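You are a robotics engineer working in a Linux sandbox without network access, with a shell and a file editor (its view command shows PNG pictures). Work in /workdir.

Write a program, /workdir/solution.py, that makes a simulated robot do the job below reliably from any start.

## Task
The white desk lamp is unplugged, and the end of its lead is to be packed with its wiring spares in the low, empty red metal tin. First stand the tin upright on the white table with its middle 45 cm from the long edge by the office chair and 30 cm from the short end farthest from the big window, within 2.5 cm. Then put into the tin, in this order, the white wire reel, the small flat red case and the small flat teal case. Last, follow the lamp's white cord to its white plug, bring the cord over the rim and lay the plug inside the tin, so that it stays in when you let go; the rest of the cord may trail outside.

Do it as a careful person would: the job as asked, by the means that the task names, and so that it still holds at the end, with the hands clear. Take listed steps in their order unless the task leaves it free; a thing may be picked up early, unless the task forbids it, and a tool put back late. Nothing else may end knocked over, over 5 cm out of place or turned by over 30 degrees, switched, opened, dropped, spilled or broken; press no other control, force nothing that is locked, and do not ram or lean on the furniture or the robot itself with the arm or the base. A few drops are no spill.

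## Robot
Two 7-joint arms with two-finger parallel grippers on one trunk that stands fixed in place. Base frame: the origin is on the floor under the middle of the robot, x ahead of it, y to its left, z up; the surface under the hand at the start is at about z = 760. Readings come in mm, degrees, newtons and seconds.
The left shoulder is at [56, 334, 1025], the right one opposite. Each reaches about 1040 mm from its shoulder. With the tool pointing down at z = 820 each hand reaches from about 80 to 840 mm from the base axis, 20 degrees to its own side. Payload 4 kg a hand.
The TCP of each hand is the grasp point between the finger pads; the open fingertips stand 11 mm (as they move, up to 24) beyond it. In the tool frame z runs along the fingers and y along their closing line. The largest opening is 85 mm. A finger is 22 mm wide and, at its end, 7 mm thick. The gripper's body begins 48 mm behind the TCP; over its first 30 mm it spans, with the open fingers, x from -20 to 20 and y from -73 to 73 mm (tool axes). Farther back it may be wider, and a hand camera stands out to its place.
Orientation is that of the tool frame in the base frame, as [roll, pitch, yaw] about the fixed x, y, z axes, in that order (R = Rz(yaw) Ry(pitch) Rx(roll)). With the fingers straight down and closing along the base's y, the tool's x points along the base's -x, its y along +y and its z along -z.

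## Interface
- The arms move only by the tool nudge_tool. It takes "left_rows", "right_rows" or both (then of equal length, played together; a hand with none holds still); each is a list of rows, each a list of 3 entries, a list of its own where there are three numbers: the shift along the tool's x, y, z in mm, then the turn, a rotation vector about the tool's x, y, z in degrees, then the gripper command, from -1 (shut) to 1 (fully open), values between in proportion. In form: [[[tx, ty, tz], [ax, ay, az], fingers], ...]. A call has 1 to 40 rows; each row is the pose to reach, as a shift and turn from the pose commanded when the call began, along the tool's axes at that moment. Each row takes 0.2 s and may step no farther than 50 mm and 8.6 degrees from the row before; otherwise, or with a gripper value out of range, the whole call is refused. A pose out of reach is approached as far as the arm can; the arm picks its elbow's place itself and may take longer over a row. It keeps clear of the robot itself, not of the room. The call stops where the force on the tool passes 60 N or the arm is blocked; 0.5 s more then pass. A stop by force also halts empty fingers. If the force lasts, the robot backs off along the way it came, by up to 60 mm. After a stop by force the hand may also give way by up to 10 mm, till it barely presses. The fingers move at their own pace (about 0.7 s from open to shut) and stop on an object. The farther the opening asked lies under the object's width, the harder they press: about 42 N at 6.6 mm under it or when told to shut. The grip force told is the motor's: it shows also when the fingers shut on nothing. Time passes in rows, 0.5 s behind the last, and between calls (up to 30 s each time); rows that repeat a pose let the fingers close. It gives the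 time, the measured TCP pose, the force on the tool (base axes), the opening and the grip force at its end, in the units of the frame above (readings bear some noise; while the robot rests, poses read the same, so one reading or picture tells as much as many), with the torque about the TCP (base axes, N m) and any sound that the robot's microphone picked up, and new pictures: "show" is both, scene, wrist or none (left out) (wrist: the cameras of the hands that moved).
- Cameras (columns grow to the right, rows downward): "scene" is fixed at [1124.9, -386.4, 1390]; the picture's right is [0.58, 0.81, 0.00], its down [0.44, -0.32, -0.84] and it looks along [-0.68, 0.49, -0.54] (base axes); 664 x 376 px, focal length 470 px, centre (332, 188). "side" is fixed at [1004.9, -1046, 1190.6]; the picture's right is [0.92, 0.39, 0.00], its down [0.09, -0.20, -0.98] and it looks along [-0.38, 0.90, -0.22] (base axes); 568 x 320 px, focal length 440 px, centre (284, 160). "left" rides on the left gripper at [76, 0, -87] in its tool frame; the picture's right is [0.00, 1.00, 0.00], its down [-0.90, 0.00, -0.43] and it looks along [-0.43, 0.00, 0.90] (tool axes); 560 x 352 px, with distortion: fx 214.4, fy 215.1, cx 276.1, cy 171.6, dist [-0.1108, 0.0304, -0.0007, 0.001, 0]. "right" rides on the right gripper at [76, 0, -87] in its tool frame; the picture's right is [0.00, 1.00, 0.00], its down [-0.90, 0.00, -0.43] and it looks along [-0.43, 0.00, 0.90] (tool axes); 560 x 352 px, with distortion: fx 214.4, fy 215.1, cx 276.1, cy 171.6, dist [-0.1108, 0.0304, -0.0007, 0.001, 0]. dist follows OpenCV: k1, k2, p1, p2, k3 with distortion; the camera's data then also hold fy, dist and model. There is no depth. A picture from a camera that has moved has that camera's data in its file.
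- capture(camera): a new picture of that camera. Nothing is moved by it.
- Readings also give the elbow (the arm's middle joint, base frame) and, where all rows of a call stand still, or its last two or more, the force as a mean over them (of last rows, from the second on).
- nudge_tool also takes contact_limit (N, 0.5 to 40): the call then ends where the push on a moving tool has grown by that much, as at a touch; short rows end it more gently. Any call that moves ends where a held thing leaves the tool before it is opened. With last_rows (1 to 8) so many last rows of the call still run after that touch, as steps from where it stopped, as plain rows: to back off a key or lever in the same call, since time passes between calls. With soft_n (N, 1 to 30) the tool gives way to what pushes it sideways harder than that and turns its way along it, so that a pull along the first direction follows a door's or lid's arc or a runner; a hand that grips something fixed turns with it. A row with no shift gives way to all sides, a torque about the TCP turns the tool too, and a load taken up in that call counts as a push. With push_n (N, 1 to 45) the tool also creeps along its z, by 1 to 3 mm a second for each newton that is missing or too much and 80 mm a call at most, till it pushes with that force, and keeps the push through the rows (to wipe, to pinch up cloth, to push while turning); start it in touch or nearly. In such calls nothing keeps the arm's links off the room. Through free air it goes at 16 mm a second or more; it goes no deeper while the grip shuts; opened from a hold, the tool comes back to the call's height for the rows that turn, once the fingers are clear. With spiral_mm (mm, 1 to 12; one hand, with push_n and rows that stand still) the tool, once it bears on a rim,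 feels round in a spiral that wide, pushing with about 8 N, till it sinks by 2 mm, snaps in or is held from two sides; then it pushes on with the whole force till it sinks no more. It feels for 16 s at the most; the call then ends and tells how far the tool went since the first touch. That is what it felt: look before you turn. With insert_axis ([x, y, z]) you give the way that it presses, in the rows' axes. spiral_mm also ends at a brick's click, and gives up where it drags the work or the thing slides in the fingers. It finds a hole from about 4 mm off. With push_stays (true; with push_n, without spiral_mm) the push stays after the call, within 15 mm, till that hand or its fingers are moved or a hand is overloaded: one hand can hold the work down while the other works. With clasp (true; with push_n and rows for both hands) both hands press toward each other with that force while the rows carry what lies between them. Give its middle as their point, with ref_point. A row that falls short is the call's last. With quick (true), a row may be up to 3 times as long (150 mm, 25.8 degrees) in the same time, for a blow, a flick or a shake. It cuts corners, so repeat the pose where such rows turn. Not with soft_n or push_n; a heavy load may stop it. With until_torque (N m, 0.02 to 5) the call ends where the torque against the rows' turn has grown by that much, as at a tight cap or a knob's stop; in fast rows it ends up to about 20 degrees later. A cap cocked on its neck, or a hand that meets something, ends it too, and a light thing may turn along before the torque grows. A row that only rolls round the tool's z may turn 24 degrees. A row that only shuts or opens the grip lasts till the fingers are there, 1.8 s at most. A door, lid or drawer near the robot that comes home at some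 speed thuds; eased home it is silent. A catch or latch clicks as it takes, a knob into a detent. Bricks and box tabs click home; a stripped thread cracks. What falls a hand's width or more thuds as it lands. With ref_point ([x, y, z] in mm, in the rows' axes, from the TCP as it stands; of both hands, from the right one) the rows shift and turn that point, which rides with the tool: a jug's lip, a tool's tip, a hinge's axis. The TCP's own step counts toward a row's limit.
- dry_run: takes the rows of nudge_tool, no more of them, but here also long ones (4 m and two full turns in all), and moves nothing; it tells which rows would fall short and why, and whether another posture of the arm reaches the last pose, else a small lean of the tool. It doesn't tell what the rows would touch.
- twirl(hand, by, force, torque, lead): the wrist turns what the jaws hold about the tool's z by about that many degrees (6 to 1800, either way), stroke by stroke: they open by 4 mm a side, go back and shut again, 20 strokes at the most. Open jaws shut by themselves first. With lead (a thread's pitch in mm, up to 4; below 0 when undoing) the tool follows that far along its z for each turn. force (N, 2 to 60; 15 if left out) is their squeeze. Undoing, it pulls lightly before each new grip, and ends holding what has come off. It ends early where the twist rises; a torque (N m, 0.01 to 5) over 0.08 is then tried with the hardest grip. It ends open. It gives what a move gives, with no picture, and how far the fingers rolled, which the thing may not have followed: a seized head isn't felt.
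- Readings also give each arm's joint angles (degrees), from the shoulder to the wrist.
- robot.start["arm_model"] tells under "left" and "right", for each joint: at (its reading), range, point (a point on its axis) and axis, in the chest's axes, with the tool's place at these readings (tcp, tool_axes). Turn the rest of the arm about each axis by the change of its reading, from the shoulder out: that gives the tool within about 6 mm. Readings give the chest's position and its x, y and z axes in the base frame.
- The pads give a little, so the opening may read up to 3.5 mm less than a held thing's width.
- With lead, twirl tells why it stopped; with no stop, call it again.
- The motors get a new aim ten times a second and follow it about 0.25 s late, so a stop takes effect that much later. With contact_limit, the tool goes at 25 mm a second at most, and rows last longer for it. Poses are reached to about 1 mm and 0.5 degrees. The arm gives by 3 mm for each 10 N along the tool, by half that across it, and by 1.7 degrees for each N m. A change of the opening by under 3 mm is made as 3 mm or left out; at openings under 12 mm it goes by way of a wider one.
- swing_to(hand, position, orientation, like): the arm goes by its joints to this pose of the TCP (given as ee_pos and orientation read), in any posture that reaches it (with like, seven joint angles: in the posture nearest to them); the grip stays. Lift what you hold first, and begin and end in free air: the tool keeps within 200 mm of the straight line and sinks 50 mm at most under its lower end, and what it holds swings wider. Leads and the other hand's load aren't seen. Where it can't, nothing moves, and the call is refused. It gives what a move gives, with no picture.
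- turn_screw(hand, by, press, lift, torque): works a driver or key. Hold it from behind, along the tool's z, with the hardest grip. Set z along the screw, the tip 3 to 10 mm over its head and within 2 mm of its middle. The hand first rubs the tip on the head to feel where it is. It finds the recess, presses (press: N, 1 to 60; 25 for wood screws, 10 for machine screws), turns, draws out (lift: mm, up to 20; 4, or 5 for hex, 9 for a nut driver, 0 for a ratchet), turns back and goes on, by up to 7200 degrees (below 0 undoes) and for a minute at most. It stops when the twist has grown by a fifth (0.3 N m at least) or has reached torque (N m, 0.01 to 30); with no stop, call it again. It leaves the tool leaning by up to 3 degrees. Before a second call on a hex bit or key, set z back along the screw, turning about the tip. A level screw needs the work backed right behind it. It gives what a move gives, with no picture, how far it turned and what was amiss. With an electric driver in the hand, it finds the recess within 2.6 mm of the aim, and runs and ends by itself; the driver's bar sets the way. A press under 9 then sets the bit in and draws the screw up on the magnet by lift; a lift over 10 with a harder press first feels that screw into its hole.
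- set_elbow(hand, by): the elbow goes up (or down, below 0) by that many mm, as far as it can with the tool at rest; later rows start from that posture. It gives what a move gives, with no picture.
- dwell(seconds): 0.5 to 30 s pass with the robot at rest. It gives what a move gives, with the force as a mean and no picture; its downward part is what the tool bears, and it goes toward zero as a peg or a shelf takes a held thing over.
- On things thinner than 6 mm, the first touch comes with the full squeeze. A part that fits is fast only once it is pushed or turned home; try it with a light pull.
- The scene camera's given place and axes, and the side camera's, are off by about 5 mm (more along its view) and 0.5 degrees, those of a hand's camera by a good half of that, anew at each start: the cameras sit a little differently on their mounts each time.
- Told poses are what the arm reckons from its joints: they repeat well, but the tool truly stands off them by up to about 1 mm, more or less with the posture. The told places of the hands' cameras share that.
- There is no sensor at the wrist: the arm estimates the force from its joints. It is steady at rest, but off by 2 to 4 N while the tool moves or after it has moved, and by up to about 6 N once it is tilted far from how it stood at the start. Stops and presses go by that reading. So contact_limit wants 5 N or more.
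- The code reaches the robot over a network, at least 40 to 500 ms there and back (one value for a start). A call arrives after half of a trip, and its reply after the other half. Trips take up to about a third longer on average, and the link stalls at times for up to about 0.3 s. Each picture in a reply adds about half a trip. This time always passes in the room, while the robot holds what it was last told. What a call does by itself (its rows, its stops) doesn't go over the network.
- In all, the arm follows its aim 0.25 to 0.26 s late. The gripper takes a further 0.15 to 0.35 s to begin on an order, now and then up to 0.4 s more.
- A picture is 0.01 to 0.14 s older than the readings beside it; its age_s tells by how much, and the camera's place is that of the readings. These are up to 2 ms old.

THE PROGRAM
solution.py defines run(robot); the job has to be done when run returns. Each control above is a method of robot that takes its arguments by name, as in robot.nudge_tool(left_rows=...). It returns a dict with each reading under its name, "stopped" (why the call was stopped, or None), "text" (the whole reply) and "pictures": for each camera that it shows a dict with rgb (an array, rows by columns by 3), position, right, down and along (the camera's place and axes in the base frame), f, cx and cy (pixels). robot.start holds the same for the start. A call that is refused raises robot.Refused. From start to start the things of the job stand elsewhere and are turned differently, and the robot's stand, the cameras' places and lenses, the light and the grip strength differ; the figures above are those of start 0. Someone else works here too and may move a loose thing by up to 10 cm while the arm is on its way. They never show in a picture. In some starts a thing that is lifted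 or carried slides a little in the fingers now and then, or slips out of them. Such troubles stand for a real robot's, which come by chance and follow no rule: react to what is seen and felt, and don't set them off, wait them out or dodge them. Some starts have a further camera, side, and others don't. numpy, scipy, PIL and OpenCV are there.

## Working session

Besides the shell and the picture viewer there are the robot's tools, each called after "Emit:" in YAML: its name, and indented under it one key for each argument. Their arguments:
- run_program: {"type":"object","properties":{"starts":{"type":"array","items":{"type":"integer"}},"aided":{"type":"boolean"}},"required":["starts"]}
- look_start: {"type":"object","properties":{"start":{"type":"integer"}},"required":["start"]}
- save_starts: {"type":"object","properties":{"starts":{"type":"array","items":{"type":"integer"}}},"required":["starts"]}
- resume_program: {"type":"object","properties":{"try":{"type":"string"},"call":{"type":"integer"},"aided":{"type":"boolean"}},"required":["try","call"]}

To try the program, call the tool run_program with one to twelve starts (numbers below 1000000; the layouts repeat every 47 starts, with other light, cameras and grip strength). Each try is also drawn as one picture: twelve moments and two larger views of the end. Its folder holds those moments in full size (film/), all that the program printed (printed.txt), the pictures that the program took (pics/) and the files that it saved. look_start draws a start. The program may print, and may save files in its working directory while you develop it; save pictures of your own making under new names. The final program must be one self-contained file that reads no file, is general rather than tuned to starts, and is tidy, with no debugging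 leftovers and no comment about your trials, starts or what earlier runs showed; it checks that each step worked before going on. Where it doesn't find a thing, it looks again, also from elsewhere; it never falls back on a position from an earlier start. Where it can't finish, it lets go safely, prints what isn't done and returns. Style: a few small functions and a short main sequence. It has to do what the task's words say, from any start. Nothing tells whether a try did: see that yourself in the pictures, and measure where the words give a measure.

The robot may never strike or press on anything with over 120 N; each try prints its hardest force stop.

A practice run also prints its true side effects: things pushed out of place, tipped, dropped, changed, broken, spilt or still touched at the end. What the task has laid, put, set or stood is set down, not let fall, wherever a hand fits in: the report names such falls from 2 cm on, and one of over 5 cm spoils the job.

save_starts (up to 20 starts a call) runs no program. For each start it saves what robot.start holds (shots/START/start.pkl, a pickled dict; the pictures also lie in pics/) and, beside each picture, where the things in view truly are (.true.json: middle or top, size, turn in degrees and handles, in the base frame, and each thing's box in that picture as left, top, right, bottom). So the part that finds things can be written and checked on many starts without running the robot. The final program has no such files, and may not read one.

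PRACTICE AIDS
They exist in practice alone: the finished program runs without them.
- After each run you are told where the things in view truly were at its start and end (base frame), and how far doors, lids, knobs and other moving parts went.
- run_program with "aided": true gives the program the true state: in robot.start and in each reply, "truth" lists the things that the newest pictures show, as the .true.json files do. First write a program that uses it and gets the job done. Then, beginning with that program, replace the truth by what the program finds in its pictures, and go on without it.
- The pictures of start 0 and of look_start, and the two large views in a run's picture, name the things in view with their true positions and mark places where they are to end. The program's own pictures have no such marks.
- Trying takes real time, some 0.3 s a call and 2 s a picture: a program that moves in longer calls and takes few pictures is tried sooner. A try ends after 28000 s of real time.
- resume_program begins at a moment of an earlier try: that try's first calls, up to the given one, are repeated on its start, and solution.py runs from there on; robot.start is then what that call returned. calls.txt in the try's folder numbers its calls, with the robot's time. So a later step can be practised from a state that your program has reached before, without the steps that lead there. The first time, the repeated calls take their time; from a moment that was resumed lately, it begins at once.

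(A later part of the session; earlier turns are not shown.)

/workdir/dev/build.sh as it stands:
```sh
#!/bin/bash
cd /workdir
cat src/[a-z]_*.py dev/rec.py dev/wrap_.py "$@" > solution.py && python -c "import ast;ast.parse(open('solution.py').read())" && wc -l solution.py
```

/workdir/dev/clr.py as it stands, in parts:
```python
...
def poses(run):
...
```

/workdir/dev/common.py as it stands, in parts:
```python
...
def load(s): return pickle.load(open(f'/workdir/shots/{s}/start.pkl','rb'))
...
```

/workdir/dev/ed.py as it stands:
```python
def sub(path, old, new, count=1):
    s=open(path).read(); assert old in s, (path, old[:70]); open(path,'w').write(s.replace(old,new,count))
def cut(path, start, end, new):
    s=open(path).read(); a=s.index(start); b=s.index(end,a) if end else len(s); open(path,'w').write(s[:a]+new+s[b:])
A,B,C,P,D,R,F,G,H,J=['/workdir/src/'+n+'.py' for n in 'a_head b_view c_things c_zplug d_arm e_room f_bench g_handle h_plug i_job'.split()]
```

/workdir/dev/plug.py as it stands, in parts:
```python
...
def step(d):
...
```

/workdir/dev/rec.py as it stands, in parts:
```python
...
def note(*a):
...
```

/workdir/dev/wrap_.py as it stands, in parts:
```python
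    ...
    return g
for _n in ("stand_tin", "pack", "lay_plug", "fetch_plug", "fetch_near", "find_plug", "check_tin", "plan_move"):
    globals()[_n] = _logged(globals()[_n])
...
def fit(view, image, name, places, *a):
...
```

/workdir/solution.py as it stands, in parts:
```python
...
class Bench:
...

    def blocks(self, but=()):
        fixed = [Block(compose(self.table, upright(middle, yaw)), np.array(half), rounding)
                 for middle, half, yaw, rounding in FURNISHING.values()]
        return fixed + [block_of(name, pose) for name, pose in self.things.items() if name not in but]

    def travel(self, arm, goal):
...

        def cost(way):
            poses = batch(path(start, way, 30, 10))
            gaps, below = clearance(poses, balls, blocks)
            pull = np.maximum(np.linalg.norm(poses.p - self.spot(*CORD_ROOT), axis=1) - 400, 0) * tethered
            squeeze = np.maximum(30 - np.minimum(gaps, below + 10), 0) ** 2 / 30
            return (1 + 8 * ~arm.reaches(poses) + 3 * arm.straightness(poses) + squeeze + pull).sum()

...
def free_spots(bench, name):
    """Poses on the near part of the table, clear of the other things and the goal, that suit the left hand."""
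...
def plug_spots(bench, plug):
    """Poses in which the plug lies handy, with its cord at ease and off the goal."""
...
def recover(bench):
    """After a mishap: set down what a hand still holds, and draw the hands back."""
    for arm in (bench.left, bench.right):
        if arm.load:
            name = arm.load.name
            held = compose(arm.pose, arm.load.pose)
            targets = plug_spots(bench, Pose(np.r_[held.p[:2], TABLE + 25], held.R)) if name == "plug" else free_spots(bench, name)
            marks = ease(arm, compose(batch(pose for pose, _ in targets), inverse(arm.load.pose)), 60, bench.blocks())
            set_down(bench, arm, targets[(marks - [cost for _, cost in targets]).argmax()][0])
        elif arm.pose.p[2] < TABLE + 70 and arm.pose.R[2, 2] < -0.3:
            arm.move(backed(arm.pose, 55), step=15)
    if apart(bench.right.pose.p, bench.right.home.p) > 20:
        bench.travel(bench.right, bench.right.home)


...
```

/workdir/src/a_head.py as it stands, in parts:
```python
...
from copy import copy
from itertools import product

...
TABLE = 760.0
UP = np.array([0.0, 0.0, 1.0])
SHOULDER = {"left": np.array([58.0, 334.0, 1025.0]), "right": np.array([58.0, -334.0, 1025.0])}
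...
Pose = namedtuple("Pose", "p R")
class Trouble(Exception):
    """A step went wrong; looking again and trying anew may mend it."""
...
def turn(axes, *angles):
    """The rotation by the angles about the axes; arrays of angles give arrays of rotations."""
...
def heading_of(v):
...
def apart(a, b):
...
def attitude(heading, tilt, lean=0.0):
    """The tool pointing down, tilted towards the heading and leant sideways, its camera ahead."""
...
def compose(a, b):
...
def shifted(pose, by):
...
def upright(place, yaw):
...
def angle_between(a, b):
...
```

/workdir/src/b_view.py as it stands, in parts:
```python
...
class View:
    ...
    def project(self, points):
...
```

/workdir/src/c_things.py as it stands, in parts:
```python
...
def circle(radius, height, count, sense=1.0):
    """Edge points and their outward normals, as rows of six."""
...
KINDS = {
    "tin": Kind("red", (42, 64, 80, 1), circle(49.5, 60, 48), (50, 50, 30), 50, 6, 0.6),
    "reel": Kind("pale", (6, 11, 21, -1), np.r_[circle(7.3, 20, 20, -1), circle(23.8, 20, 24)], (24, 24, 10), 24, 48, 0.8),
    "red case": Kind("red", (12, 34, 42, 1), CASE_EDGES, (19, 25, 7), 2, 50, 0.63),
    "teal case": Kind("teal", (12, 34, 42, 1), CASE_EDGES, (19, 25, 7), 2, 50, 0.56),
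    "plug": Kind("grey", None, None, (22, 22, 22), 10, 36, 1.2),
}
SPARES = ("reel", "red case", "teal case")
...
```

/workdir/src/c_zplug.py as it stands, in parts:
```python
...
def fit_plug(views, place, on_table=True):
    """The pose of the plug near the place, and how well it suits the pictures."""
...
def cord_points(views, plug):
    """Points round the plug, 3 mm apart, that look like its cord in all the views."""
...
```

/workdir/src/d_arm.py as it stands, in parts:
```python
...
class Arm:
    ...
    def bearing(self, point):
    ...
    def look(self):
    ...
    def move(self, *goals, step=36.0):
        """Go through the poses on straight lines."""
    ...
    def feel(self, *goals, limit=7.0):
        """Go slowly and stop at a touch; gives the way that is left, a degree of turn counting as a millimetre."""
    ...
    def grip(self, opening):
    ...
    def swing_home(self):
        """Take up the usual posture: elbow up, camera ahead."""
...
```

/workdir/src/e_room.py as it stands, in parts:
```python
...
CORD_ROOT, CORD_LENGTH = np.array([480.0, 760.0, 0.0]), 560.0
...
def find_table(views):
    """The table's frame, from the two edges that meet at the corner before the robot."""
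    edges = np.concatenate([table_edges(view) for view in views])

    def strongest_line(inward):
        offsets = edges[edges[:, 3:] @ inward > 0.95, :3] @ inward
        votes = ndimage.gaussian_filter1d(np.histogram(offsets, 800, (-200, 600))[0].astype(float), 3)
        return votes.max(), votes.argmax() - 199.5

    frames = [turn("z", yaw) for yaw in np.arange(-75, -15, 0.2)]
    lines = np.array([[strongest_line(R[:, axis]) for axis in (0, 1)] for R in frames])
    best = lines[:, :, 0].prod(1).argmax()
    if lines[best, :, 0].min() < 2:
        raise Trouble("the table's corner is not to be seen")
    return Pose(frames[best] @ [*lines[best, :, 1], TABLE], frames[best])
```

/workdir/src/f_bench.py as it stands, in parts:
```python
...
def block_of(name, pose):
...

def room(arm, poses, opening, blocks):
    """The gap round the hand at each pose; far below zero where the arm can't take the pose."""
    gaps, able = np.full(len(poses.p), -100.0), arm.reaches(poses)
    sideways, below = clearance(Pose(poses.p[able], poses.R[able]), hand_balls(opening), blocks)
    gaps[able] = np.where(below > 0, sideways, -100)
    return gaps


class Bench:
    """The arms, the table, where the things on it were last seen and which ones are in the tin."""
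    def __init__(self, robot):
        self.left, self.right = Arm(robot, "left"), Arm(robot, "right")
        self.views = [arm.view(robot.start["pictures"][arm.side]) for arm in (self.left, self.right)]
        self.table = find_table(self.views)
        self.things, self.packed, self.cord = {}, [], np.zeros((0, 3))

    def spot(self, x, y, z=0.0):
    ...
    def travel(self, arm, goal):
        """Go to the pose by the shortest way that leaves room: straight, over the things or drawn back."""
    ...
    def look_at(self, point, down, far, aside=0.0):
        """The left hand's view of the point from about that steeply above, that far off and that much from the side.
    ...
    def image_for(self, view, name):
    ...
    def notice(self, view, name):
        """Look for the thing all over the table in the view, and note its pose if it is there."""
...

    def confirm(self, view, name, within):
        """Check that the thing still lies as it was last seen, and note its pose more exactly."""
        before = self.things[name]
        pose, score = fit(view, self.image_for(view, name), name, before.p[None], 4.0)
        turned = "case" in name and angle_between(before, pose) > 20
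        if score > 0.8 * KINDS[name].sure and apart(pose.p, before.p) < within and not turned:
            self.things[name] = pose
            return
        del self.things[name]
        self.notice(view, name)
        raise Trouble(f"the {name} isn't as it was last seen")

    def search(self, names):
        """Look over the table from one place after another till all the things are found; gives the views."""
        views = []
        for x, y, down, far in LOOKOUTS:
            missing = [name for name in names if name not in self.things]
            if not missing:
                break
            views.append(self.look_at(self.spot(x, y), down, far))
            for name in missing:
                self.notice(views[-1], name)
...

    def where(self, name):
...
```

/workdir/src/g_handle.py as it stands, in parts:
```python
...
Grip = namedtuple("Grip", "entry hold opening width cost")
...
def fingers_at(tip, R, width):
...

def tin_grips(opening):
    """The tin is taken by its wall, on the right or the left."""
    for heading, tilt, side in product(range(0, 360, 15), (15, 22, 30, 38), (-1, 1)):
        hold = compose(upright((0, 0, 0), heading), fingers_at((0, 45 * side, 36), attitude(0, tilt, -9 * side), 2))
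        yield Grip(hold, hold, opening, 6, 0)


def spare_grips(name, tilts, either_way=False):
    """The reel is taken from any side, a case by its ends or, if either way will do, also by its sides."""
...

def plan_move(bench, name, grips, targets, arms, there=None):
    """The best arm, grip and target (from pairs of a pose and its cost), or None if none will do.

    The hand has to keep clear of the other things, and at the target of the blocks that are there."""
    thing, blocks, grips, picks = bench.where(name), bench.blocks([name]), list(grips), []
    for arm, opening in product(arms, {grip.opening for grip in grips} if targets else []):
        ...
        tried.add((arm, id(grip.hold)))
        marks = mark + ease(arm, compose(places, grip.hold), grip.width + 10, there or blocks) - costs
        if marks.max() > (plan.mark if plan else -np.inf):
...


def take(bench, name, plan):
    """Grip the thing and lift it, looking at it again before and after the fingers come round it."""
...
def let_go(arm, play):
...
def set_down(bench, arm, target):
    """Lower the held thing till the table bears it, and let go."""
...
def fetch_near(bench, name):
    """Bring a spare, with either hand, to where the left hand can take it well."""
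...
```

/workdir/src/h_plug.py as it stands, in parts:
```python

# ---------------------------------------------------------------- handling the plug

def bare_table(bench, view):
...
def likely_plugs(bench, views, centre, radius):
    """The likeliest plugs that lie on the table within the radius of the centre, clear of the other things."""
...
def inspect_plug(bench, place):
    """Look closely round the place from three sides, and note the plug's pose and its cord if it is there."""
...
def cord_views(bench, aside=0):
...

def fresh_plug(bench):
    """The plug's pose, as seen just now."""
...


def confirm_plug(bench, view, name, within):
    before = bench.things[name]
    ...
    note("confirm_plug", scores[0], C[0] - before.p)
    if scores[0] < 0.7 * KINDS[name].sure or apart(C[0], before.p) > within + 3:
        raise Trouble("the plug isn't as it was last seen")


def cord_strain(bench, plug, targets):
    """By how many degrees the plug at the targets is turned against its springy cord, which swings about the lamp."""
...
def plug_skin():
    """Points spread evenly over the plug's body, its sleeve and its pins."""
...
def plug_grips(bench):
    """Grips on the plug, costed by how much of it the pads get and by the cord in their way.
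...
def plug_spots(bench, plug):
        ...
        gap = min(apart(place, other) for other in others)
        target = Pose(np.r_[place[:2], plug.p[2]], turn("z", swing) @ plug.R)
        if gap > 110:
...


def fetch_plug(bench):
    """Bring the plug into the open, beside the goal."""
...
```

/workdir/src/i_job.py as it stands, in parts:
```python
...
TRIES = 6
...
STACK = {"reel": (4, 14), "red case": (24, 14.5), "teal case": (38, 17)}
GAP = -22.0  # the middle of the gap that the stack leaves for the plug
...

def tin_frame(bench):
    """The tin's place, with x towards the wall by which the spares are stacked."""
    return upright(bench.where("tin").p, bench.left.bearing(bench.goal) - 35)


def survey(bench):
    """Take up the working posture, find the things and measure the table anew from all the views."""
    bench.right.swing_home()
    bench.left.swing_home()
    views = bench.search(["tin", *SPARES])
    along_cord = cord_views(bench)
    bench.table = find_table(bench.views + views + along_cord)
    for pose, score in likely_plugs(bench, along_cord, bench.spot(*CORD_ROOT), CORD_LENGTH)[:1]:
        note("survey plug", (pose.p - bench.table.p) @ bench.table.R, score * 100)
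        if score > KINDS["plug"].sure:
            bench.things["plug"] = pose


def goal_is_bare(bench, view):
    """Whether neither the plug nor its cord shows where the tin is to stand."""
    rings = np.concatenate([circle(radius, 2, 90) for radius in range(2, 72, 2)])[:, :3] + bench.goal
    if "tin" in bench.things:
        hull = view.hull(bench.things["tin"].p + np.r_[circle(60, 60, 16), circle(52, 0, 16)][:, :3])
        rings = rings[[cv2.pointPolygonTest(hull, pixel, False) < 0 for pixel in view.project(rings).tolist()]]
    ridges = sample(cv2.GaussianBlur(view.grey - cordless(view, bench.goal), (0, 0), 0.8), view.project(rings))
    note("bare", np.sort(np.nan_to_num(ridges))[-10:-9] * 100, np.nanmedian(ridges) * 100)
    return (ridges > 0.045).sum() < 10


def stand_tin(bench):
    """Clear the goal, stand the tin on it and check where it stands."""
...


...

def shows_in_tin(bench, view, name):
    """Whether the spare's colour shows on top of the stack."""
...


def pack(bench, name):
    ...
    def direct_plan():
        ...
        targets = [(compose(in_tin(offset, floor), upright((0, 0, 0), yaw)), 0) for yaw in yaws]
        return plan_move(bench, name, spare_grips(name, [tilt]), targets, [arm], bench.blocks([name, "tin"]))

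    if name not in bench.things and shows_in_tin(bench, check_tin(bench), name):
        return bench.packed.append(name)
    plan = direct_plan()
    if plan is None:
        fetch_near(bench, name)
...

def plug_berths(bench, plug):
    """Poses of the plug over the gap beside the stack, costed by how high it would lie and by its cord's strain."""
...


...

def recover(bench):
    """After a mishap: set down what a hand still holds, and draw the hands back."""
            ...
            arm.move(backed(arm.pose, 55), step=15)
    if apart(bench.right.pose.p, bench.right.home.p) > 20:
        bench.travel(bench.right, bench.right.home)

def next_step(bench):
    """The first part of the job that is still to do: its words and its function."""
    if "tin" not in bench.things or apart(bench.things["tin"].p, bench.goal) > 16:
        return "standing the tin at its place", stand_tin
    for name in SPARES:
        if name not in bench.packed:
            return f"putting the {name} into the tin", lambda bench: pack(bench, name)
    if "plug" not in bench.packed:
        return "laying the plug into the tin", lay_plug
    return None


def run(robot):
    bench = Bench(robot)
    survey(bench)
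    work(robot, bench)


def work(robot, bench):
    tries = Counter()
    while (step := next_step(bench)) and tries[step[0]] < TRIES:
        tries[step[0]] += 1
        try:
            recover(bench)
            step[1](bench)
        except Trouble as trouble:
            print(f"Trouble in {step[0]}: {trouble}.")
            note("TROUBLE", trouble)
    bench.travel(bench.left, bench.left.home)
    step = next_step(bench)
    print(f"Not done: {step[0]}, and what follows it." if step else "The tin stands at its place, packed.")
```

```bash
cd /workdir/dev; cp -r ../src bak/src_010; python - <<'E'
from ed import *
# --- things
sub(C,'(22, 22, 22), 10, 36, 1.2)','(22, 22, 22), 10, 36, 1.45)')
# --- room
sub(R,'''    """The table's frame, from the two edges that meet at the corner before the robot."""''','''    """The table's frame, from the two edges that meet at the corner before the robot; None if they don't show."""''')
sub(R,'''    if lines[best, :, 0].min() < 2:
        raise Trouble("the table's corner is not to be seen")
    return Pose(frames[best] @ [*lines[best, :, 1], TABLE], frames[best])''','''    return Pose(frames[best] @ [*lines[best, :, 1], TABLE], frames[best]) if lines[best, :, 0].min() > 2 else None''')
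# --- bench
sub(F,'''        self.table = find_table(self.views)
        self.things, self.packed, self.cord = {}, [], np.zeros((0, 3))''','''        self.table, self.surveyed = None, False
        self.things, self.packed, self.cord, self.layings = {}, [], np.zeros((0, 3)), 0''')
cut(F,'    def confirm(self','    def search(','''    def confirm(self, view, name, within):
        """Check that the thing still lies as it was last seen, and note its pose more exactly."""
        def unmoved(pose, limit):
            return apart(pose.p, before.p) < limit and not ("case" in name and angle_between(before, pose) > 20)

        before = self.things.pop(name)
        pose, score = fit(view, self.image_for(view, name), name, before.p[None], 4.0)
        if score > 0.8 * KINDS[name].sure and unmoved(pose, min(within, 12)):
            self.things[name] = pose
        elif not (self.notice(view, name) and unmoved(self.things[name], within)):
            raise Trouble(f"the {name} isn't as it was last seen")

''')
# --- handle
sub(G,'''def tin_grips(opening):
    """The tin is taken by its wall, on the right or the left."""
    for heading, tilt, side in product(range(0, 360, 15), (15, 22, 30, 38), (-1, 1)):
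        hold = compose(upright((0, 0, 0), heading), fingers_at((0, 45 * side, 36), attitude(0, tilt, -9 * side), 2))
        yield Grip(hold, hold, opening, 6, 0)
''','''def tin_grips(headings, sides, opening, height):
    """The tin is taken by its wall, on the hand's right (-1) or left (1)."""
    for heading, tilt, side in product(headings, (15, 22, 30, 38), sides):
        tip = (0, (41 + height / 9) * side, height)
        hold = compose(upright((0, 0, 0), heading), fingers_at(tip, attitude(0, tilt, -9 * side), 2))
        yield Grip(hold, hold, opening, 6, 0)
''')
sub(G,'''def plan_move(bench, name, grips, targets, arms, there=None):
    """The best arm, grip and target (from pairs of a pose and its cost), or None if none will do.

    The hand has to keep clear of the other things, and at the target of the blocks that are there."""
    thing, blocks, grips, picks = bench.where(name), bench.blocks([name]), list(grips), []''','''def plan_move(bench, name, grips, targets, arms, blocks=None):
    """The best arm, grip and target (from pairs of a pose and its cost), or None if none will do.

    The hand has to keep clear of the other things, or of the blocks given for the thing's place and for the target."""
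    thing, grips, picks = bench.where(name), list(grips), []
    here, there = blocks or [bench.blocks([name])] * 2''')
sub(G,'opening, blocks)\n        picks','opening, here)\n        picks')
sub(G,'there or blocks) - costs','there) - costs')
# --- plug
sub(H,'if scores[0] < 0.7 * KINDS[name].sure or apart(C[0], before.p) > within + 3:','if scores[0] < 0.5 * KINDS[name].sure or apart(C[0], before.p) > within:')
sub(H,'np.r_[place[:2], plug.p[2]]','np.r_[place[:2], min(plug.p[2], TABLE + 32)]')
cut(H,'def fresh_plug','def confirm_plug','''def inspect_tin(bench):
    """Look into the tin from three sides, and note the plug's pose and its cord if it is in it or on it."""
    bench.things.pop("plug", None)
    views = [check_tin(bench)]
    tin = tin_frame(bench)
    views += [bench.look_at(tin.p + 60 * UP, 55, 190, aside) for aside in (55, -55)]
    fits = [fit_plug(views, tin.p + tin.R @ place, on_table=False) for place in [(-22, 0, 52), (-10, 0, 70), (20, 0, 70)]]
    pose, score = max(fits, key=lambda found: found[1])
    note("   plug in tin", (pose.p - 9.5 * pose.R[:, 2] - tin.p) @ tin.R, "body", (pose.p - tin.p) @ tin.R, "cord", pose.R[:, 0] @ tin.R, "top", pose.R[:, 2] @ tin.R, score * 100)
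    if score > 1.2 * KINDS["plug"].sure:
        bench.things["plug"], bench.cord = pose, cord_points(views, pose)


def at_tin(bench, plug):
    return apart(plug.p, bench.where("tin").p) < 55


def fresh_plug(bench):
    """The plug's pose, as seen just now."""
    plug = bench.things.get("plug")
    if plug and not at_tin(bench, plug):
        inspect_plug(bench, plug.p)
    if bench.layings and ("plug" not in bench.things or at_tin(bench, bench.things["plug"])):
        inspect_tin(bench)
    return bench.where("plug")


''')
# --- job
cut(J,'def survey','def goal_is_bare','''def survey(bench):
    """Take up the working posture, find the table and the things, and measure the table anew from all the views."""
    bench.right.swing_home()
    bench.left.swing_home()
    for heading in (0, -30, 30, 0):
        bench.table = find_table(bench.views)
        if bench.table:
            break
        bench.left.move(Pose(bench.left.home.p, attitude(heading, 15)))
        bench.views.append(bench.left.look())
    else:
        raise Trouble("the table's corner is not to be seen")
    views = bench.search(["tin", *SPARES])
    along_cord = cord_views(bench)
    bench.table, bench.surveyed = find_table(bench.views + views + along_cord), True
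    for pose, score in likely_plugs(bench, along_cord, bench.spot(*CORD_ROOT), CORD_LENGTH)[:1]:
        note("survey plug", (pose.p - bench.table.p) @ bench.table.R, score * 100)
        if score > 0.8 * KINDS["plug"].sure:
            bench.things["plug"] = pose


''')
sub(J,'''def goal_is_bare(bench, view):
    """Whether neither the plug nor its cord shows where the tin is to stand."""
''','''def goal_is_bare(bench):
    """Whether neither the plug nor its cord shows where the tin is to stand."""
    view = bench.look_at(bench.goal, 70, 280)
    for name in ["tin"] * (apart(bench.where("tin").p, bench.goal) < 170):
        bench.notice(view, name)
''')
sub(J,'''    if "tin" in bench.things:
        hull = view.hull(bench.things["tin"].p + np.r_[circle(60, 60, 16), circle(52, 0, 16)][:, :3])
        rings = rings[[cv2.pointPolygonTest(hull, pixel, False) < 0 for pixel in view.project(rings).tolist()]]
''','''    hull = view.hull(bench.things["tin"].p + np.r_[circle(60, 60, 16), circle(52, 0, 16)][:, :3])
    rings = rings[[cv2.pointPolygonTest(hull, pixel, False) < 0 for pixel in view.project(rings).tolist()]]
''')
sub(J,'''    for name in ["tin"] * (apart(bench.where("tin").p, bench.goal) < 170):
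        bench.notice(view, name)
''','''    if apart(bench.where("tin").p, bench.goal) < 170:
        bench.notice(view, "tin")
''')
cut(J,'def stand_tin','def shows_in_tin','''def clear_goal(bench):
    """Move the spares, the plug and its cord off the place where the tin is to stand."""
    for name in SPARES:
        if name in bench.things and apart(bench.things[name].p, bench.goal) < 95:
            fetch_near(bench, name)
    for _ in range(2):
        if apart(bench.where("plug").p, bench.goal) > 150 and goal_is_bare(bench):
            break
        fresh_plug(bench)
        fetch_plug(bench)


def stand_tin(bench):
    """Stand the tin on the goal, without turning it if anything is in it, and check where it stands."""
    if apart(bench.where("tin").p, bench.goal) < 12:
        check_tin(bench)
        return
    if not bench.layings:
        clear_goal(bench)
    if bench.packed:
        grips, yaws = tin_grips([heading_of(tin_frame(bench).R[:, 0])], [-1], 18, 44), [0]
    else:
        grips, yaws = tin_grips(range(0, 360, 15), (-1, 1), 34, 36), range(0, 360, 15)
    blocks = [bench.blocks(["tin", *bench.packed])] * 2
    plan = plan_move(bench, "tin", grips, [(upright(bench.goal, yaw), 0) for yaw in yaws], [bench.left], blocks)
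    if plan is None:
        raise Trouble("the hand can't get at the tin")
    take(bench, "tin", plan)
    set_down(bench, plan.arm, plan.target)
    bench.things["tin"] = upright(bench.goal, 0)
    if "plug" in bench.packed:
        bench.packed.remove("plug")
    check_tin(bench)


''')
cut(J,'def tin_frame','def survey','')
sub(H,'# ---------------------------------------------------------------- handling the plug\n','''# ---------------------------------------------------------------- handling the plug
''')
s=open(G).read()
s+='''

def tin_frame(bench):
    """The tin's place, with x towards the wall by which the spares are stacked."""
    return upright(bench.where("tin").p, bench.left.bearing(bench.goal) - 35)


def check_tin(bench):
    """Look into the tin from above and note where it stands; gives the view."""
    view = bench.look_at(bench.where("tin").p + 40 * UP, 80, 220)
    bench.confirm(view, "tin", 45)
    return view
'''
open(G,'w').write(s)
sub(J,'''        return bench.packed.append(name)
''','''        bench.packed.append(name)
        return
''')
sub(J,'''        return plan_move(bench, name, spare_grips(name, [tilt]), targets, [arm], bench.blocks([name, "tin"]))''','''        blocks = bench.blocks([name]), bench.blocks([name, "tin"])
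        return plan_move(bench, name, spare_grips(name, [tilt]), targets, [arm], blocks)''')
cut(J,'def plug_berths','def recover','''def berth_heights(R):
    """How high the plug's middle comes to lie in the gap beside the stack, for each way it is turned in the tin."""
    x, y, z = np.moveaxis(plug_skin()[::4] @ R.transpose(0, 2, 1) + [GAP, 0, 0], -1, 0)
    wall, stack = np.clip((np.hypot(x, y) - 38) / 0.115, 20, 60), np.clip(52 + 8 * (x + 3), 20, 52)
    return (np.maximum(wall, stack) - z).max(1)


def plug_berths(bench, plug):
    """Poses of the plug over the gap, costed by how high it would lie and by how its cord is strained and pulled."""
    R = turn("ZYX", *np.array(list(product(range(0, 360, 15), range(15, -91, -15), range(0, 360, 15)))).T)
    heights = berth_heights(R)
    berths = compose(tin_frame(bench), Pose(np.maximum(heights, 68)[:, None] * UP + [GAP, 0, 0], R))
    lead = np.linalg.norm(berths.p + 45 * berths.R[..., 0] - bench.spot(*CORD_ROOT), axis=1)
    costs = 1.5 * np.maximum(heights - 52, 0) + cord_strain(bench, plug, berths) / 6 + np.maximum(lead - 375, 0) / 4
    return [(Pose(p, R), cost) for p, R, cost in zip(*berths, costs) if cost < 48]


def seated(bench):
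    """Whether the plug was last seen down in the tin; the more often it was laid, the higher it may lie."""
    plug = bench.things.get("plug")
    return bool(plug) and apart(plug.p, bench.where("tin").p) < 32 and plug.p[2] < TABLE + 61 + 5 * min(bench.layings, 3)


def plan_laying(bench):
    frame, plug = tin_frame(bench), bench.things["plug"]
    floor, offset = STACK["teal case"]
    blocks = bench.blocks(["plug", "tin"]) + [block_of("teal case", compose(frame, upright((offset, 0, floor), 0))),
                                              block_of("tin", frame)._replace(hollow=True)]
    return plan_move(bench, "plug", plug_grips(bench), plug_berths(bench, plug), [bench.left], (blocks, blocks))


def lower_plug(bench, plan):
    """Bring the held plug over the rim, lower it into the gap beside the stack and let go."""
    def over_gap(height):
        return compose(Pose(compose(tin_frame(bench), upright((GAP, 0, height), 0)).p, plan.target.R), plan.grip.hold)

    arm, height = plan.arm, berth_heights((tin_frame(bench).R.T @ plan.target.R)[None])[0]
    bench.travel(arm, over_gap(102))
    bench.confirm(arm.look(), "tin", 12)
    arm.move(over_gap(98))
    short = arm.feel(over_gap(max(height - 4, 48)))
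    note("short", short, "predicted", height); arm.look()
    if arm.pose.p[2] > over_gap(80).p[2]:
        arm.move(over_gap(102), step=10)
        raise Trouble("the plug doesn't go down into the tin")
    if short > 1.5:
        arm.move(shifted(arm.pose, 1.5 * UP))
    bench.layings += 1
    let_go(arm, 8)


def lay_plug(bench):
    """Lay the plug into the tin, and check that it has stayed down in it."""
    plug = fresh_plug(bench)
    if not seated(bench):
        plan = plan_laying(bench)
        if not at_tin(bench, plug) and (plan is None or (plan.mark < -30 and apart(plug.p, SHOULDER["left"]) > 850)):
            fetch_plug(bench)
            fresh_plug(bench)
            plan = plan_laying(bench)
        if plan is None:
            bench.layings += at_tin(bench, plug)
            raise Trouble("there is no good grip on the plug")
        take(bench, "plug", plan)
        if abs(plan.arm.opening - plan.grip.width) > 6:
            raise Trouble("the plug lies askew in the fingers")
        lower_plug(bench, plan)
        inspect_tin(bench)
    if not seated(bench):
        raise Trouble("the plug doesn't lie down in the tin")
    bench.packed.append("plug")


''')
cut(J,'def next_step',None,'''def next_step(bench):
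    """The first part of the job that is still to do: its words and its function."""
    if not bench.surveyed:
        return "finding the table and the things", survey
    if "tin" not in bench.things or apart(bench.things["tin"].p, bench.goal) > (22 if bench.layings else 14):
        return "standing the tin at its place", stand_tin
    for name in SPARES:
        if name not in bench.packed:
            return f"putting the {name} into the tin", partial(pack, name=name)
    if "plug" not in bench.packed:
        return "laying the plug into the tin", lay_plug
    return None


def withdraw(bench):
    if bench.table:
        bench.travel(bench.left, bench.left.home)


def attempt(robot, bench, words, step):
    """Try a step with empty hands; tells whether it went through."""
    try:
        recover(bench)
        step(bench)
    except (Trouble, robot.Refused) as trouble:
        print(f"Trouble in {words}: {trouble}.")
        note("TROUBLE", trouble)
        return False
    return True


def run(robot):
    bench, tries = Bench(robot), Counter()
    while (step := next_step(bench)) and tries[step[0]] < TRIES:
        tries[step[0]] += 1
        attempt(robot, bench, *step)
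    for _ in range(TRIES):
        if attempt(robot, bench, "taking the hands away", withdraw):
            break
    print(f"Not done: {step[0]}, and what follows it." if step else "The tin stands at its place, packed.")
''')
sub(J,'    if apart(bench.right.pose.p, bench.right.home.p) > 20:','    if bench.surveyed and apart(bench.right.pose.p, bench.right.home.p) > 20:')
sub(A,'from itertools import product','from functools import partial\nfrom itertools import product')
E
cat /workdir/src/i_job.py | sed -n 1,20p; grep -n "pull\|tethered" /workdir/src/f_bench.py
```

```text
# ---------------------------------------------------------------- the steps of the job

TRIES = 6
# For each spare: the height on which it comes to lie, and how far it can lie towards the tin's far wall.
STACK = {"reel": (4, 14), "red case": (24, 14.5), "teal case": (38, 17)}
GAP = -22.0  # the middle of the gap that the stack leaves for the plug
LOWEST = 17  # with a spare held lower than this, the knuckles would wedge in the tin's rim


def survey(bench):
    """Take up the working posture, find the table and the things, and measure the table anew from all the views."""
    bench.right.swing_home()
    bench.left.swing_home()
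    for heading in (0, -30, 30, 0):
        bench.table = find_table(bench.views)
        if bench.table:
            break
        bench.left.move(Pose(bench.left.home.p, attitude(heading, 15)))
53:            pull = np.maximum(np.linalg.norm(poses.p - self.spot(*CORD_ROOT), axis=1) - 400, 0) * tethered
55:            return (1 + 8 * ~arm.reaches(poses) + 3 * arm.straightness(poses) + squeeze + pull).sum()
58:        tethered = bool(arm.load) and arm.load.name == "plug"
```

```bash
cd /workdir/dev; python - <<'E'
from ed import *
sub(F,'''            pull = np.maximum(np.linalg.norm(poses.p - self.spot(*CORD_ROOT), axis=1) - 400, 0) * tethered
''','''            pull = np.maximum(lead(poses) - max(lead(start), lead(goal), 380), 0)
''')
sub(F,'''        def cost(way):''','''        def lead(poses):
            return self.lead(compose(poses, arm.load.pose)) if arm.load and arm.load.name == "plug" else 0

        def cost(way):''')
sub(F,'''        tethered = bool(arm.load) and arm.load.name == "plug"
''','')
sub(F,'''    def blocks(self, but=()):''','''    def lead(self, plugs):
        """How much cord it takes from the lamp to the plug's sleeve."""
        return np.linalg.norm(plugs.p + 45 * plugs.R[..., 0] - self.spot(*CORD_ROOT), axis=-1)

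    def blocks(self, but=()):''')
sub(J,'''    lead = np.linalg.norm(berths.p + 45 * berths.R[..., 0] - bench.spot(*CORD_ROOT), axis=1)
    costs = 1.5 * np.maximum(heights - 52, 0) + cord_strain(bench, plug, berths) / 6 + np.maximum(lead - 375, 0) / 4
''','''    pull = np.maximum(bench.lead(berths) - 375, 0)
    costs = 1.5 * np.maximum(heights - 52, 0) + cord_strain(bench, plug, berths) / 6 + pull / 4
''')
sub(J,'''    blocks = [bench.blocks(["tin", *bench.packed])] * 2
    plan = plan_move(bench, "tin", grips, [(upright(bench.goal, yaw), 0) for yaw in yaws], [bench.left], blocks)''','''    if "plug" in bench.things and at_tin(bench, bench.things["plug"]):
        del bench.things["plug"]
    plan = plan_move(bench, "tin", grips, [(upright(bench.goal, yaw), 0) for yaw in yaws], [bench.left])''')
sub(J,'''            targets = plug_spots(bench, Pose(np.r_[held.p[:2], TABLE + 25], held.R)) if name == "plug" else free_spots(bench, name)
''','''            below = Pose(np.r_[held.p[:2], TABLE + 22 * (name == "plug")], held.R)
            targets = [(below, 60)] + (plug_spots(bench, below) if name == "plug" else free_spots(bench, name))
''')
sub('/workdir/dev/wrap_.py','"plan_move"):','"plan_move", "inspect_tin"):')
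E
./build.sh && cd /workdir && python -m pyflakes solution.py 2>/dev/null | head
```

```text
1420 solution.py
```

Emit:
run_program:
  starts: [50,61,56,57,58,62,63,64]
  aided: true

```text
start 50: the program ran to its end; ended at 310 s after 167 calls; force stops 0; side effects: none; picture: runs/013_start50/film.png
truly, at the start (base frame, mm): scrap tin middle [441.0, 112.0, 790.0], turned -40.0 degrees; wire reel middle [443.0, -111.0, 770.0], turned -12.0 degrees; clip case middle [375.0, -18.0, 767.0], turned 164.0 degrees; washer case middle [580.0, -28.0, 767.0], turned 122.0 degrees; desk lamp plug middle [1018.0, 499.0, 778.0], turned -80.0 degrees
truly, at the end (base frame, mm): scrap tin middle [783.0, 108.0, 790.0], turned -24.0 degrees; art table top top [1117.0, -438.0, 760.0], turned -45.0 degrees; wire reel middle [792.0, 98.0, 774.0], turned -22.0 degrees; clip case middle [791.0, 98.0, 791.0], turned -141.0 degrees; washer case middle [792.0, 96.0, 805.0], turned 38.0 degrees; desk lamp plug middle [764.0, 121.0, 810.0], turned -48.0 degrees
truly, parts that move: desk lamp head turns from 0 (shut) to 70 (open) degrees: -0 at the start, -0 to -0 on the way, -0 at the end; desk lamp switch slides from 0 (shut) to 16 (open) mm: 0 at the start, 0 to 0 on the way, 0 at the end
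The tin stands at its place, packed.

start 61: the program ran to its end; ended at 278 s after 176 calls; force stops 0; side effects: none; picture: runs/013_start61/film.png
truly, at the start (base frame, mm): scrap tin middle [767.0, -34.0, 790.0], turned -53.0 degrees; art table top top [1082.0, -473.0, 760.0], turned -45.0 degrees; wire reel middle [560.0, 31.0, 770.0], turned -105.0 degrees; clip case middle [619.0, -85.0, 767.0], turned 85.0 degrees; washer case middle [680.0, -285.0, 767.0], turned 31.0 degrees; desk lamp plug middle [982.0, 460.0, 776.0], turned -67.0 degrees; thread spool middle [714.0, -389.0, 782.0], turned -45.0 degrees
truly, at the end (base frame, mm): scrap tin middle [748.0, 74.0, 790.0], turned -44.0 degrees; art table top top [1082.0, -473.0, 760.0], turned -45.0 degrees; wire reel middle [755.0, 63.0, 774.0], turned -129.0 degrees; clip case middle [755.0, 63.0, 791.0], turned 32.0 degrees; washer case middle [756.0, 61.0, 805.0], turned 31.0 degrees; desk lamp plug middle [746.0, 90.0, 816.0], turned 3.0 degrees
truly, parts that move: desk lamp head turns from 0 (shut) to 70 (open) degrees: -0 at the start, -0 to -0 on the way, -0 at the end; desk lamp switch slides from 0 (shut) to 16 (open) mm: 0 at the start, 0 to 0 on the way, 0 at the end
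Trouble in standing the tin at its place: the tin isn't as it was last seen.
Trouble in putting the teal case into the tin: the teal case left the fingers.
The tin stands at its place, packed.

start 56: the program ran to its end; ended at 324 s after 195 calls; force stops 0; side effects: none; picture: runs/013_start56/film.png
truly, at the start (base frame, mm): scrap tin middle [535.0, -18.0, 790.0], turned 33.0 degrees; wire reel middle [607.0, -302.0, 770.0], turned -90.0 degrees; clip case middle [673.0, 30.0, 767.0], turned -86.0 degrees; washer case middle [709.0, -153.0, 767.0], turned 84.0 degrees; desk lamp plug middle [1009.0, 492.0, 781.0], turned 102.0 degrees
truly, at the end (base frame, mm): scrap tin middle [778.0, 117.0, 790.0], turned 65.0 degrees; art table top top [1117.0, -438.0, 760.0], turned -45.0 degrees; wire reel middle [786.0, 107.0, 774.0], turned -178.0 degrees; clip case middle [787.0, 107.0, 791.0], turned -139.0 degrees; washer case middle [789.0, 104.0, 806.0], turned 38.0 degrees; desk lamp plug middle [768.0, 135.0, 807.0], turned 128.0 degrees
truly, parts that move: desk lamp head turns from 0 (shut) to 70 (open) degrees: -0 at the start, -0 to -0 on the way, -0 at the end; desk lamp switch slides from 0 (shut) to 16 (open) mm: 0 at the start, 0 to 0 on the way, 0 at the end
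Trouble in standing the tin at its place: the tin isn't as it was last seen.
Trouble in standing the tin at its place: the tin isn't as it was last seen.
The tin stands at its place, packed.

start 57: the program ran to its end; ended at 339 s after 188 calls; force stops 0; side effects: none; picture: runs/013_start57/film.png
truly, at the start (base frame, mm): scrap tin middle [721.0, -74.0, 790.0], turned -10.0 degrees; art table top top [1117.0, -438.0, 760.0], turned -45.0 degrees; wire reel middle [586.0, -276.0, 770.0], turned -26.0 degrees; clip case middle [495.0, 197.0, 767.0], turned 62.0 degrees; washer case middle [598.0, -152.0, 767.0], turned -25.0 degrees; desk lamp plug middle [932.0, 107.0, 779.0], turned 32.0 degrees; thread spool middle [750.0, -353.0, 782.0], turned -45.0 degrees
truly, at the end (base frame, mm): scrap tin middle [796.0, 107.0, 790.0], turned 11.0 degrees; art table top top [1117.0, -438.0, 760.0], turned -45.0 degrees; wire reel middle [807.0, 100.0, 774.0], turned -105.0 degrees; clip case middle [805.0, 98.0, 791.0], turned 46.0 degrees; washer case middle [808.0, 97.0, 805.0], turned 46.0 degrees; desk lamp plug middle [778.0, 102.0, 819.0], turned 64.0 degrees
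truly, parts that move: desk lamp head turns from 0 (shut) to 70 (open) degrees: -0 at the start, -0 to -0 on the way, -0 at the end; desk lamp switch slides from 0 (shut) to 16 (open) mm: 0 at the start, 0 to 0 on the way, 0 at the end; stapler arm turns from 0 (shut) to 9 (open) degrees: -0 at the start, -0 to -0 on the way, -0 at the end
Trouble in laying the plug into the tin: the plug doesn't lie down in the tin.
The tin stands at its place, packed.

start 58: the program ran to its end; ended at 301 s after 182 calls; force stops 0; side effects: none; picture: runs/013_start58/film.png
truly, at the start (base frame, mm): scrap tin middle [520.0, 31.0, 790.0], turned 158.0 degrees; art table top top [1082.0, -403.0, 760.0], turned -45.0 degrees; wire reel middle [328.0, -3.0, 770.0], turned 134.0 degrees; clip case middle [492.0, -164.0, 767.0], turned -59.0 degrees; washer case middle [777.0, -194.0, 767.0], turned 50.0 degrees; desk lamp plug middle [773.0, 272.0, 781.0], turned 72.0 degrees
truly, at the end (base frame, mm): scrap tin middle [748.0, 147.0, 790.0], turned 152.0 degrees; art table top top [1082.0, -403.0, 760.0], turned -45.0 degrees; wire reel middle [753.0, 135.0, 774.0], turned 107.0 degrees; clip case middle [752.0, 135.0, 791.0], turned -161.0 degrees; washer case middle [751.0, 132.0, 806.0], turned 9.0 degrees; desk lamp plug middle [745.0, 169.0, 806.0], turned 98.0 degrees
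truly, parts that move: desk lamp head turns from 0 (shut) to 70 (open) degrees: -0 at the start, -0 to -0 on the way, -0 at the end; desk lamp switch slides from 0 (shut) to 16 (open) mm: 0 at the start, 0 to 0 on the way, 0 at the end
The tin stands at its place, packed.

start 62: the program ran to its end; ended at 394 s after 180 calls; force stops 0; side effects: none; picture: runs/013_start62/film.png
truly, at the start (base frame, mm): scrap tin middle [654.0, -32.0, 790.0], turned -155.0 degrees; art table top top [1117.0, -509.0, 760.0], turned -45.0 degrees; wire reel middle [417.0, -124.0, 770.0], turned -131.0 degrees; clip case middle [462.0, -54.0, 767.0], turned -80.0 degrees; washer case middle [845.0, -402.0, 767.0], turned 93.0 degrees; desk lamp plug middle [815.0, 159.0, 780.0], turned -37.0 degrees; thread spool middle [750.0, -424.0, 782.0], turned -45.0 degrees
truly, at the end (base frame, mm): scrap tin middle [789.0, 44.0, 790.0], turned -140.0 degrees; art table top top [1117.0, -509.0, 760.0], turned -45.0 degrees; wire reel middle [799.0, 33.0, 774.0], turned -123.0 degrees; clip case middle [796.0, 34.0, 791.0], turned -146.0 degrees; washer case middle [797.0, 31.0, 805.0], turned 35.0 degrees; desk lamp plug middle [776.0, 61.0, 812.0], turned 36.0 degrees
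truly, parts that move: desk lamp head turns from 0 (shut) to 70 (open) degrees: -0 at the start, -0 to -0 on the way, -0 at the end; desk lamp switch slides from 0 (shut) to 16 (open) mm: 0 at the start, 0 to 0 on the way, 0 at the end
The tin stands at its place, packed.

start 63: the program ran to its end; ended at 217 s after 130 calls; force stops 0; side effects: none; picture: runs/013_start63/film.png
truly, at the start (base frame, mm): scrap tin middle [645.0, 204.0, 790.0], turned 176.0 degrees; wire reel middle [663.0, 43.0, 770.0], turned 176.0 degrees; clip case middle [482.0, 134.0, 767.0], turned 97.0 degrees; washer case middle [419.0, -117.0, 767.0], turned -62.0 degrees; desk lamp plug middle [694.0, 316.0, 781.0], turned 52.0 degrees
truly, at the end (base frame, mm): scrap tin middle [742.0, 140.0, 790.0], turned 166.0 degrees; art table top top [1082.0, -403.0, 760.0], turned -45.0 degrees; wire reel middle [750.0, 129.0, 774.0], turned 140.0 degrees; clip case middle [749.0, 130.0, 791.0], turned 29.0 degrees; washer case middle [749.0, 126.0, 805.0], turned -157.0 degrees; desk lamp plug middle [734.0, 160.0, 806.0], turned 113.0 degrees
truly, parts that move: desk lamp head turns from 0 (shut) to 70 (open) degrees: -0 at the start, -0 to -0 on the way, -0 at the end; desk lamp switch slides from 0 (shut) to 16 (open) mm: 0 at the start, 0 to 0 on the way, 0 at the end
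The tin stands at its place, packed.

start 64: the program ran to its end; ended at 275 s after 150 calls; force stops 0; side effects: none; picture: runs/013_start64/film.png
truly, at the start (base frame, mm): scrap tin middle [862.0, 196.0, 790.0], turned -60.0 degrees; art table top top [1153.0, -403.0, 760.0], turned -45.0 degrees; wire reel middle [470.0, -81.0, 770.0], turned -121.0 degrees; clip case middle [578.0, -194.0, 767.0], turned -145.0 degrees; washer case middle [798.0, -189.0, 767.0], turned -8.0 degrees; desk lamp plug middle [748.0, 302.0, 780.0], turned 153.0 degrees
truly, at the end (base frame, mm): scrap tin middle [801.0, 142.0, 790.0], turned -8.0 degrees; art table top top [1153.0, -403.0, 760.0], turned -45.0 degrees; wire reel middle [814.0, 138.0, 774.0], turned -82.0 degrees; clip case middle [813.0, 140.0, 791.0], turned -102.0 degrees; washer case middle [817.0, 142.0, 806.0], turned 92.0 degrees; desk lamp plug middle [779.0, 144.0, 807.0], turned -178.0 degrees
truly, parts that move: desk lamp head turns from 0 (shut) to 70 (open) degrees: -0 at the start, -0 to -0 on the way, -0 at the end; desk lamp switch slides from 0 (shut) to 16 (open) mm: 0 at the start, 0 to 0 on the way, 0 at the end
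The tin stands at its place, packed.
```

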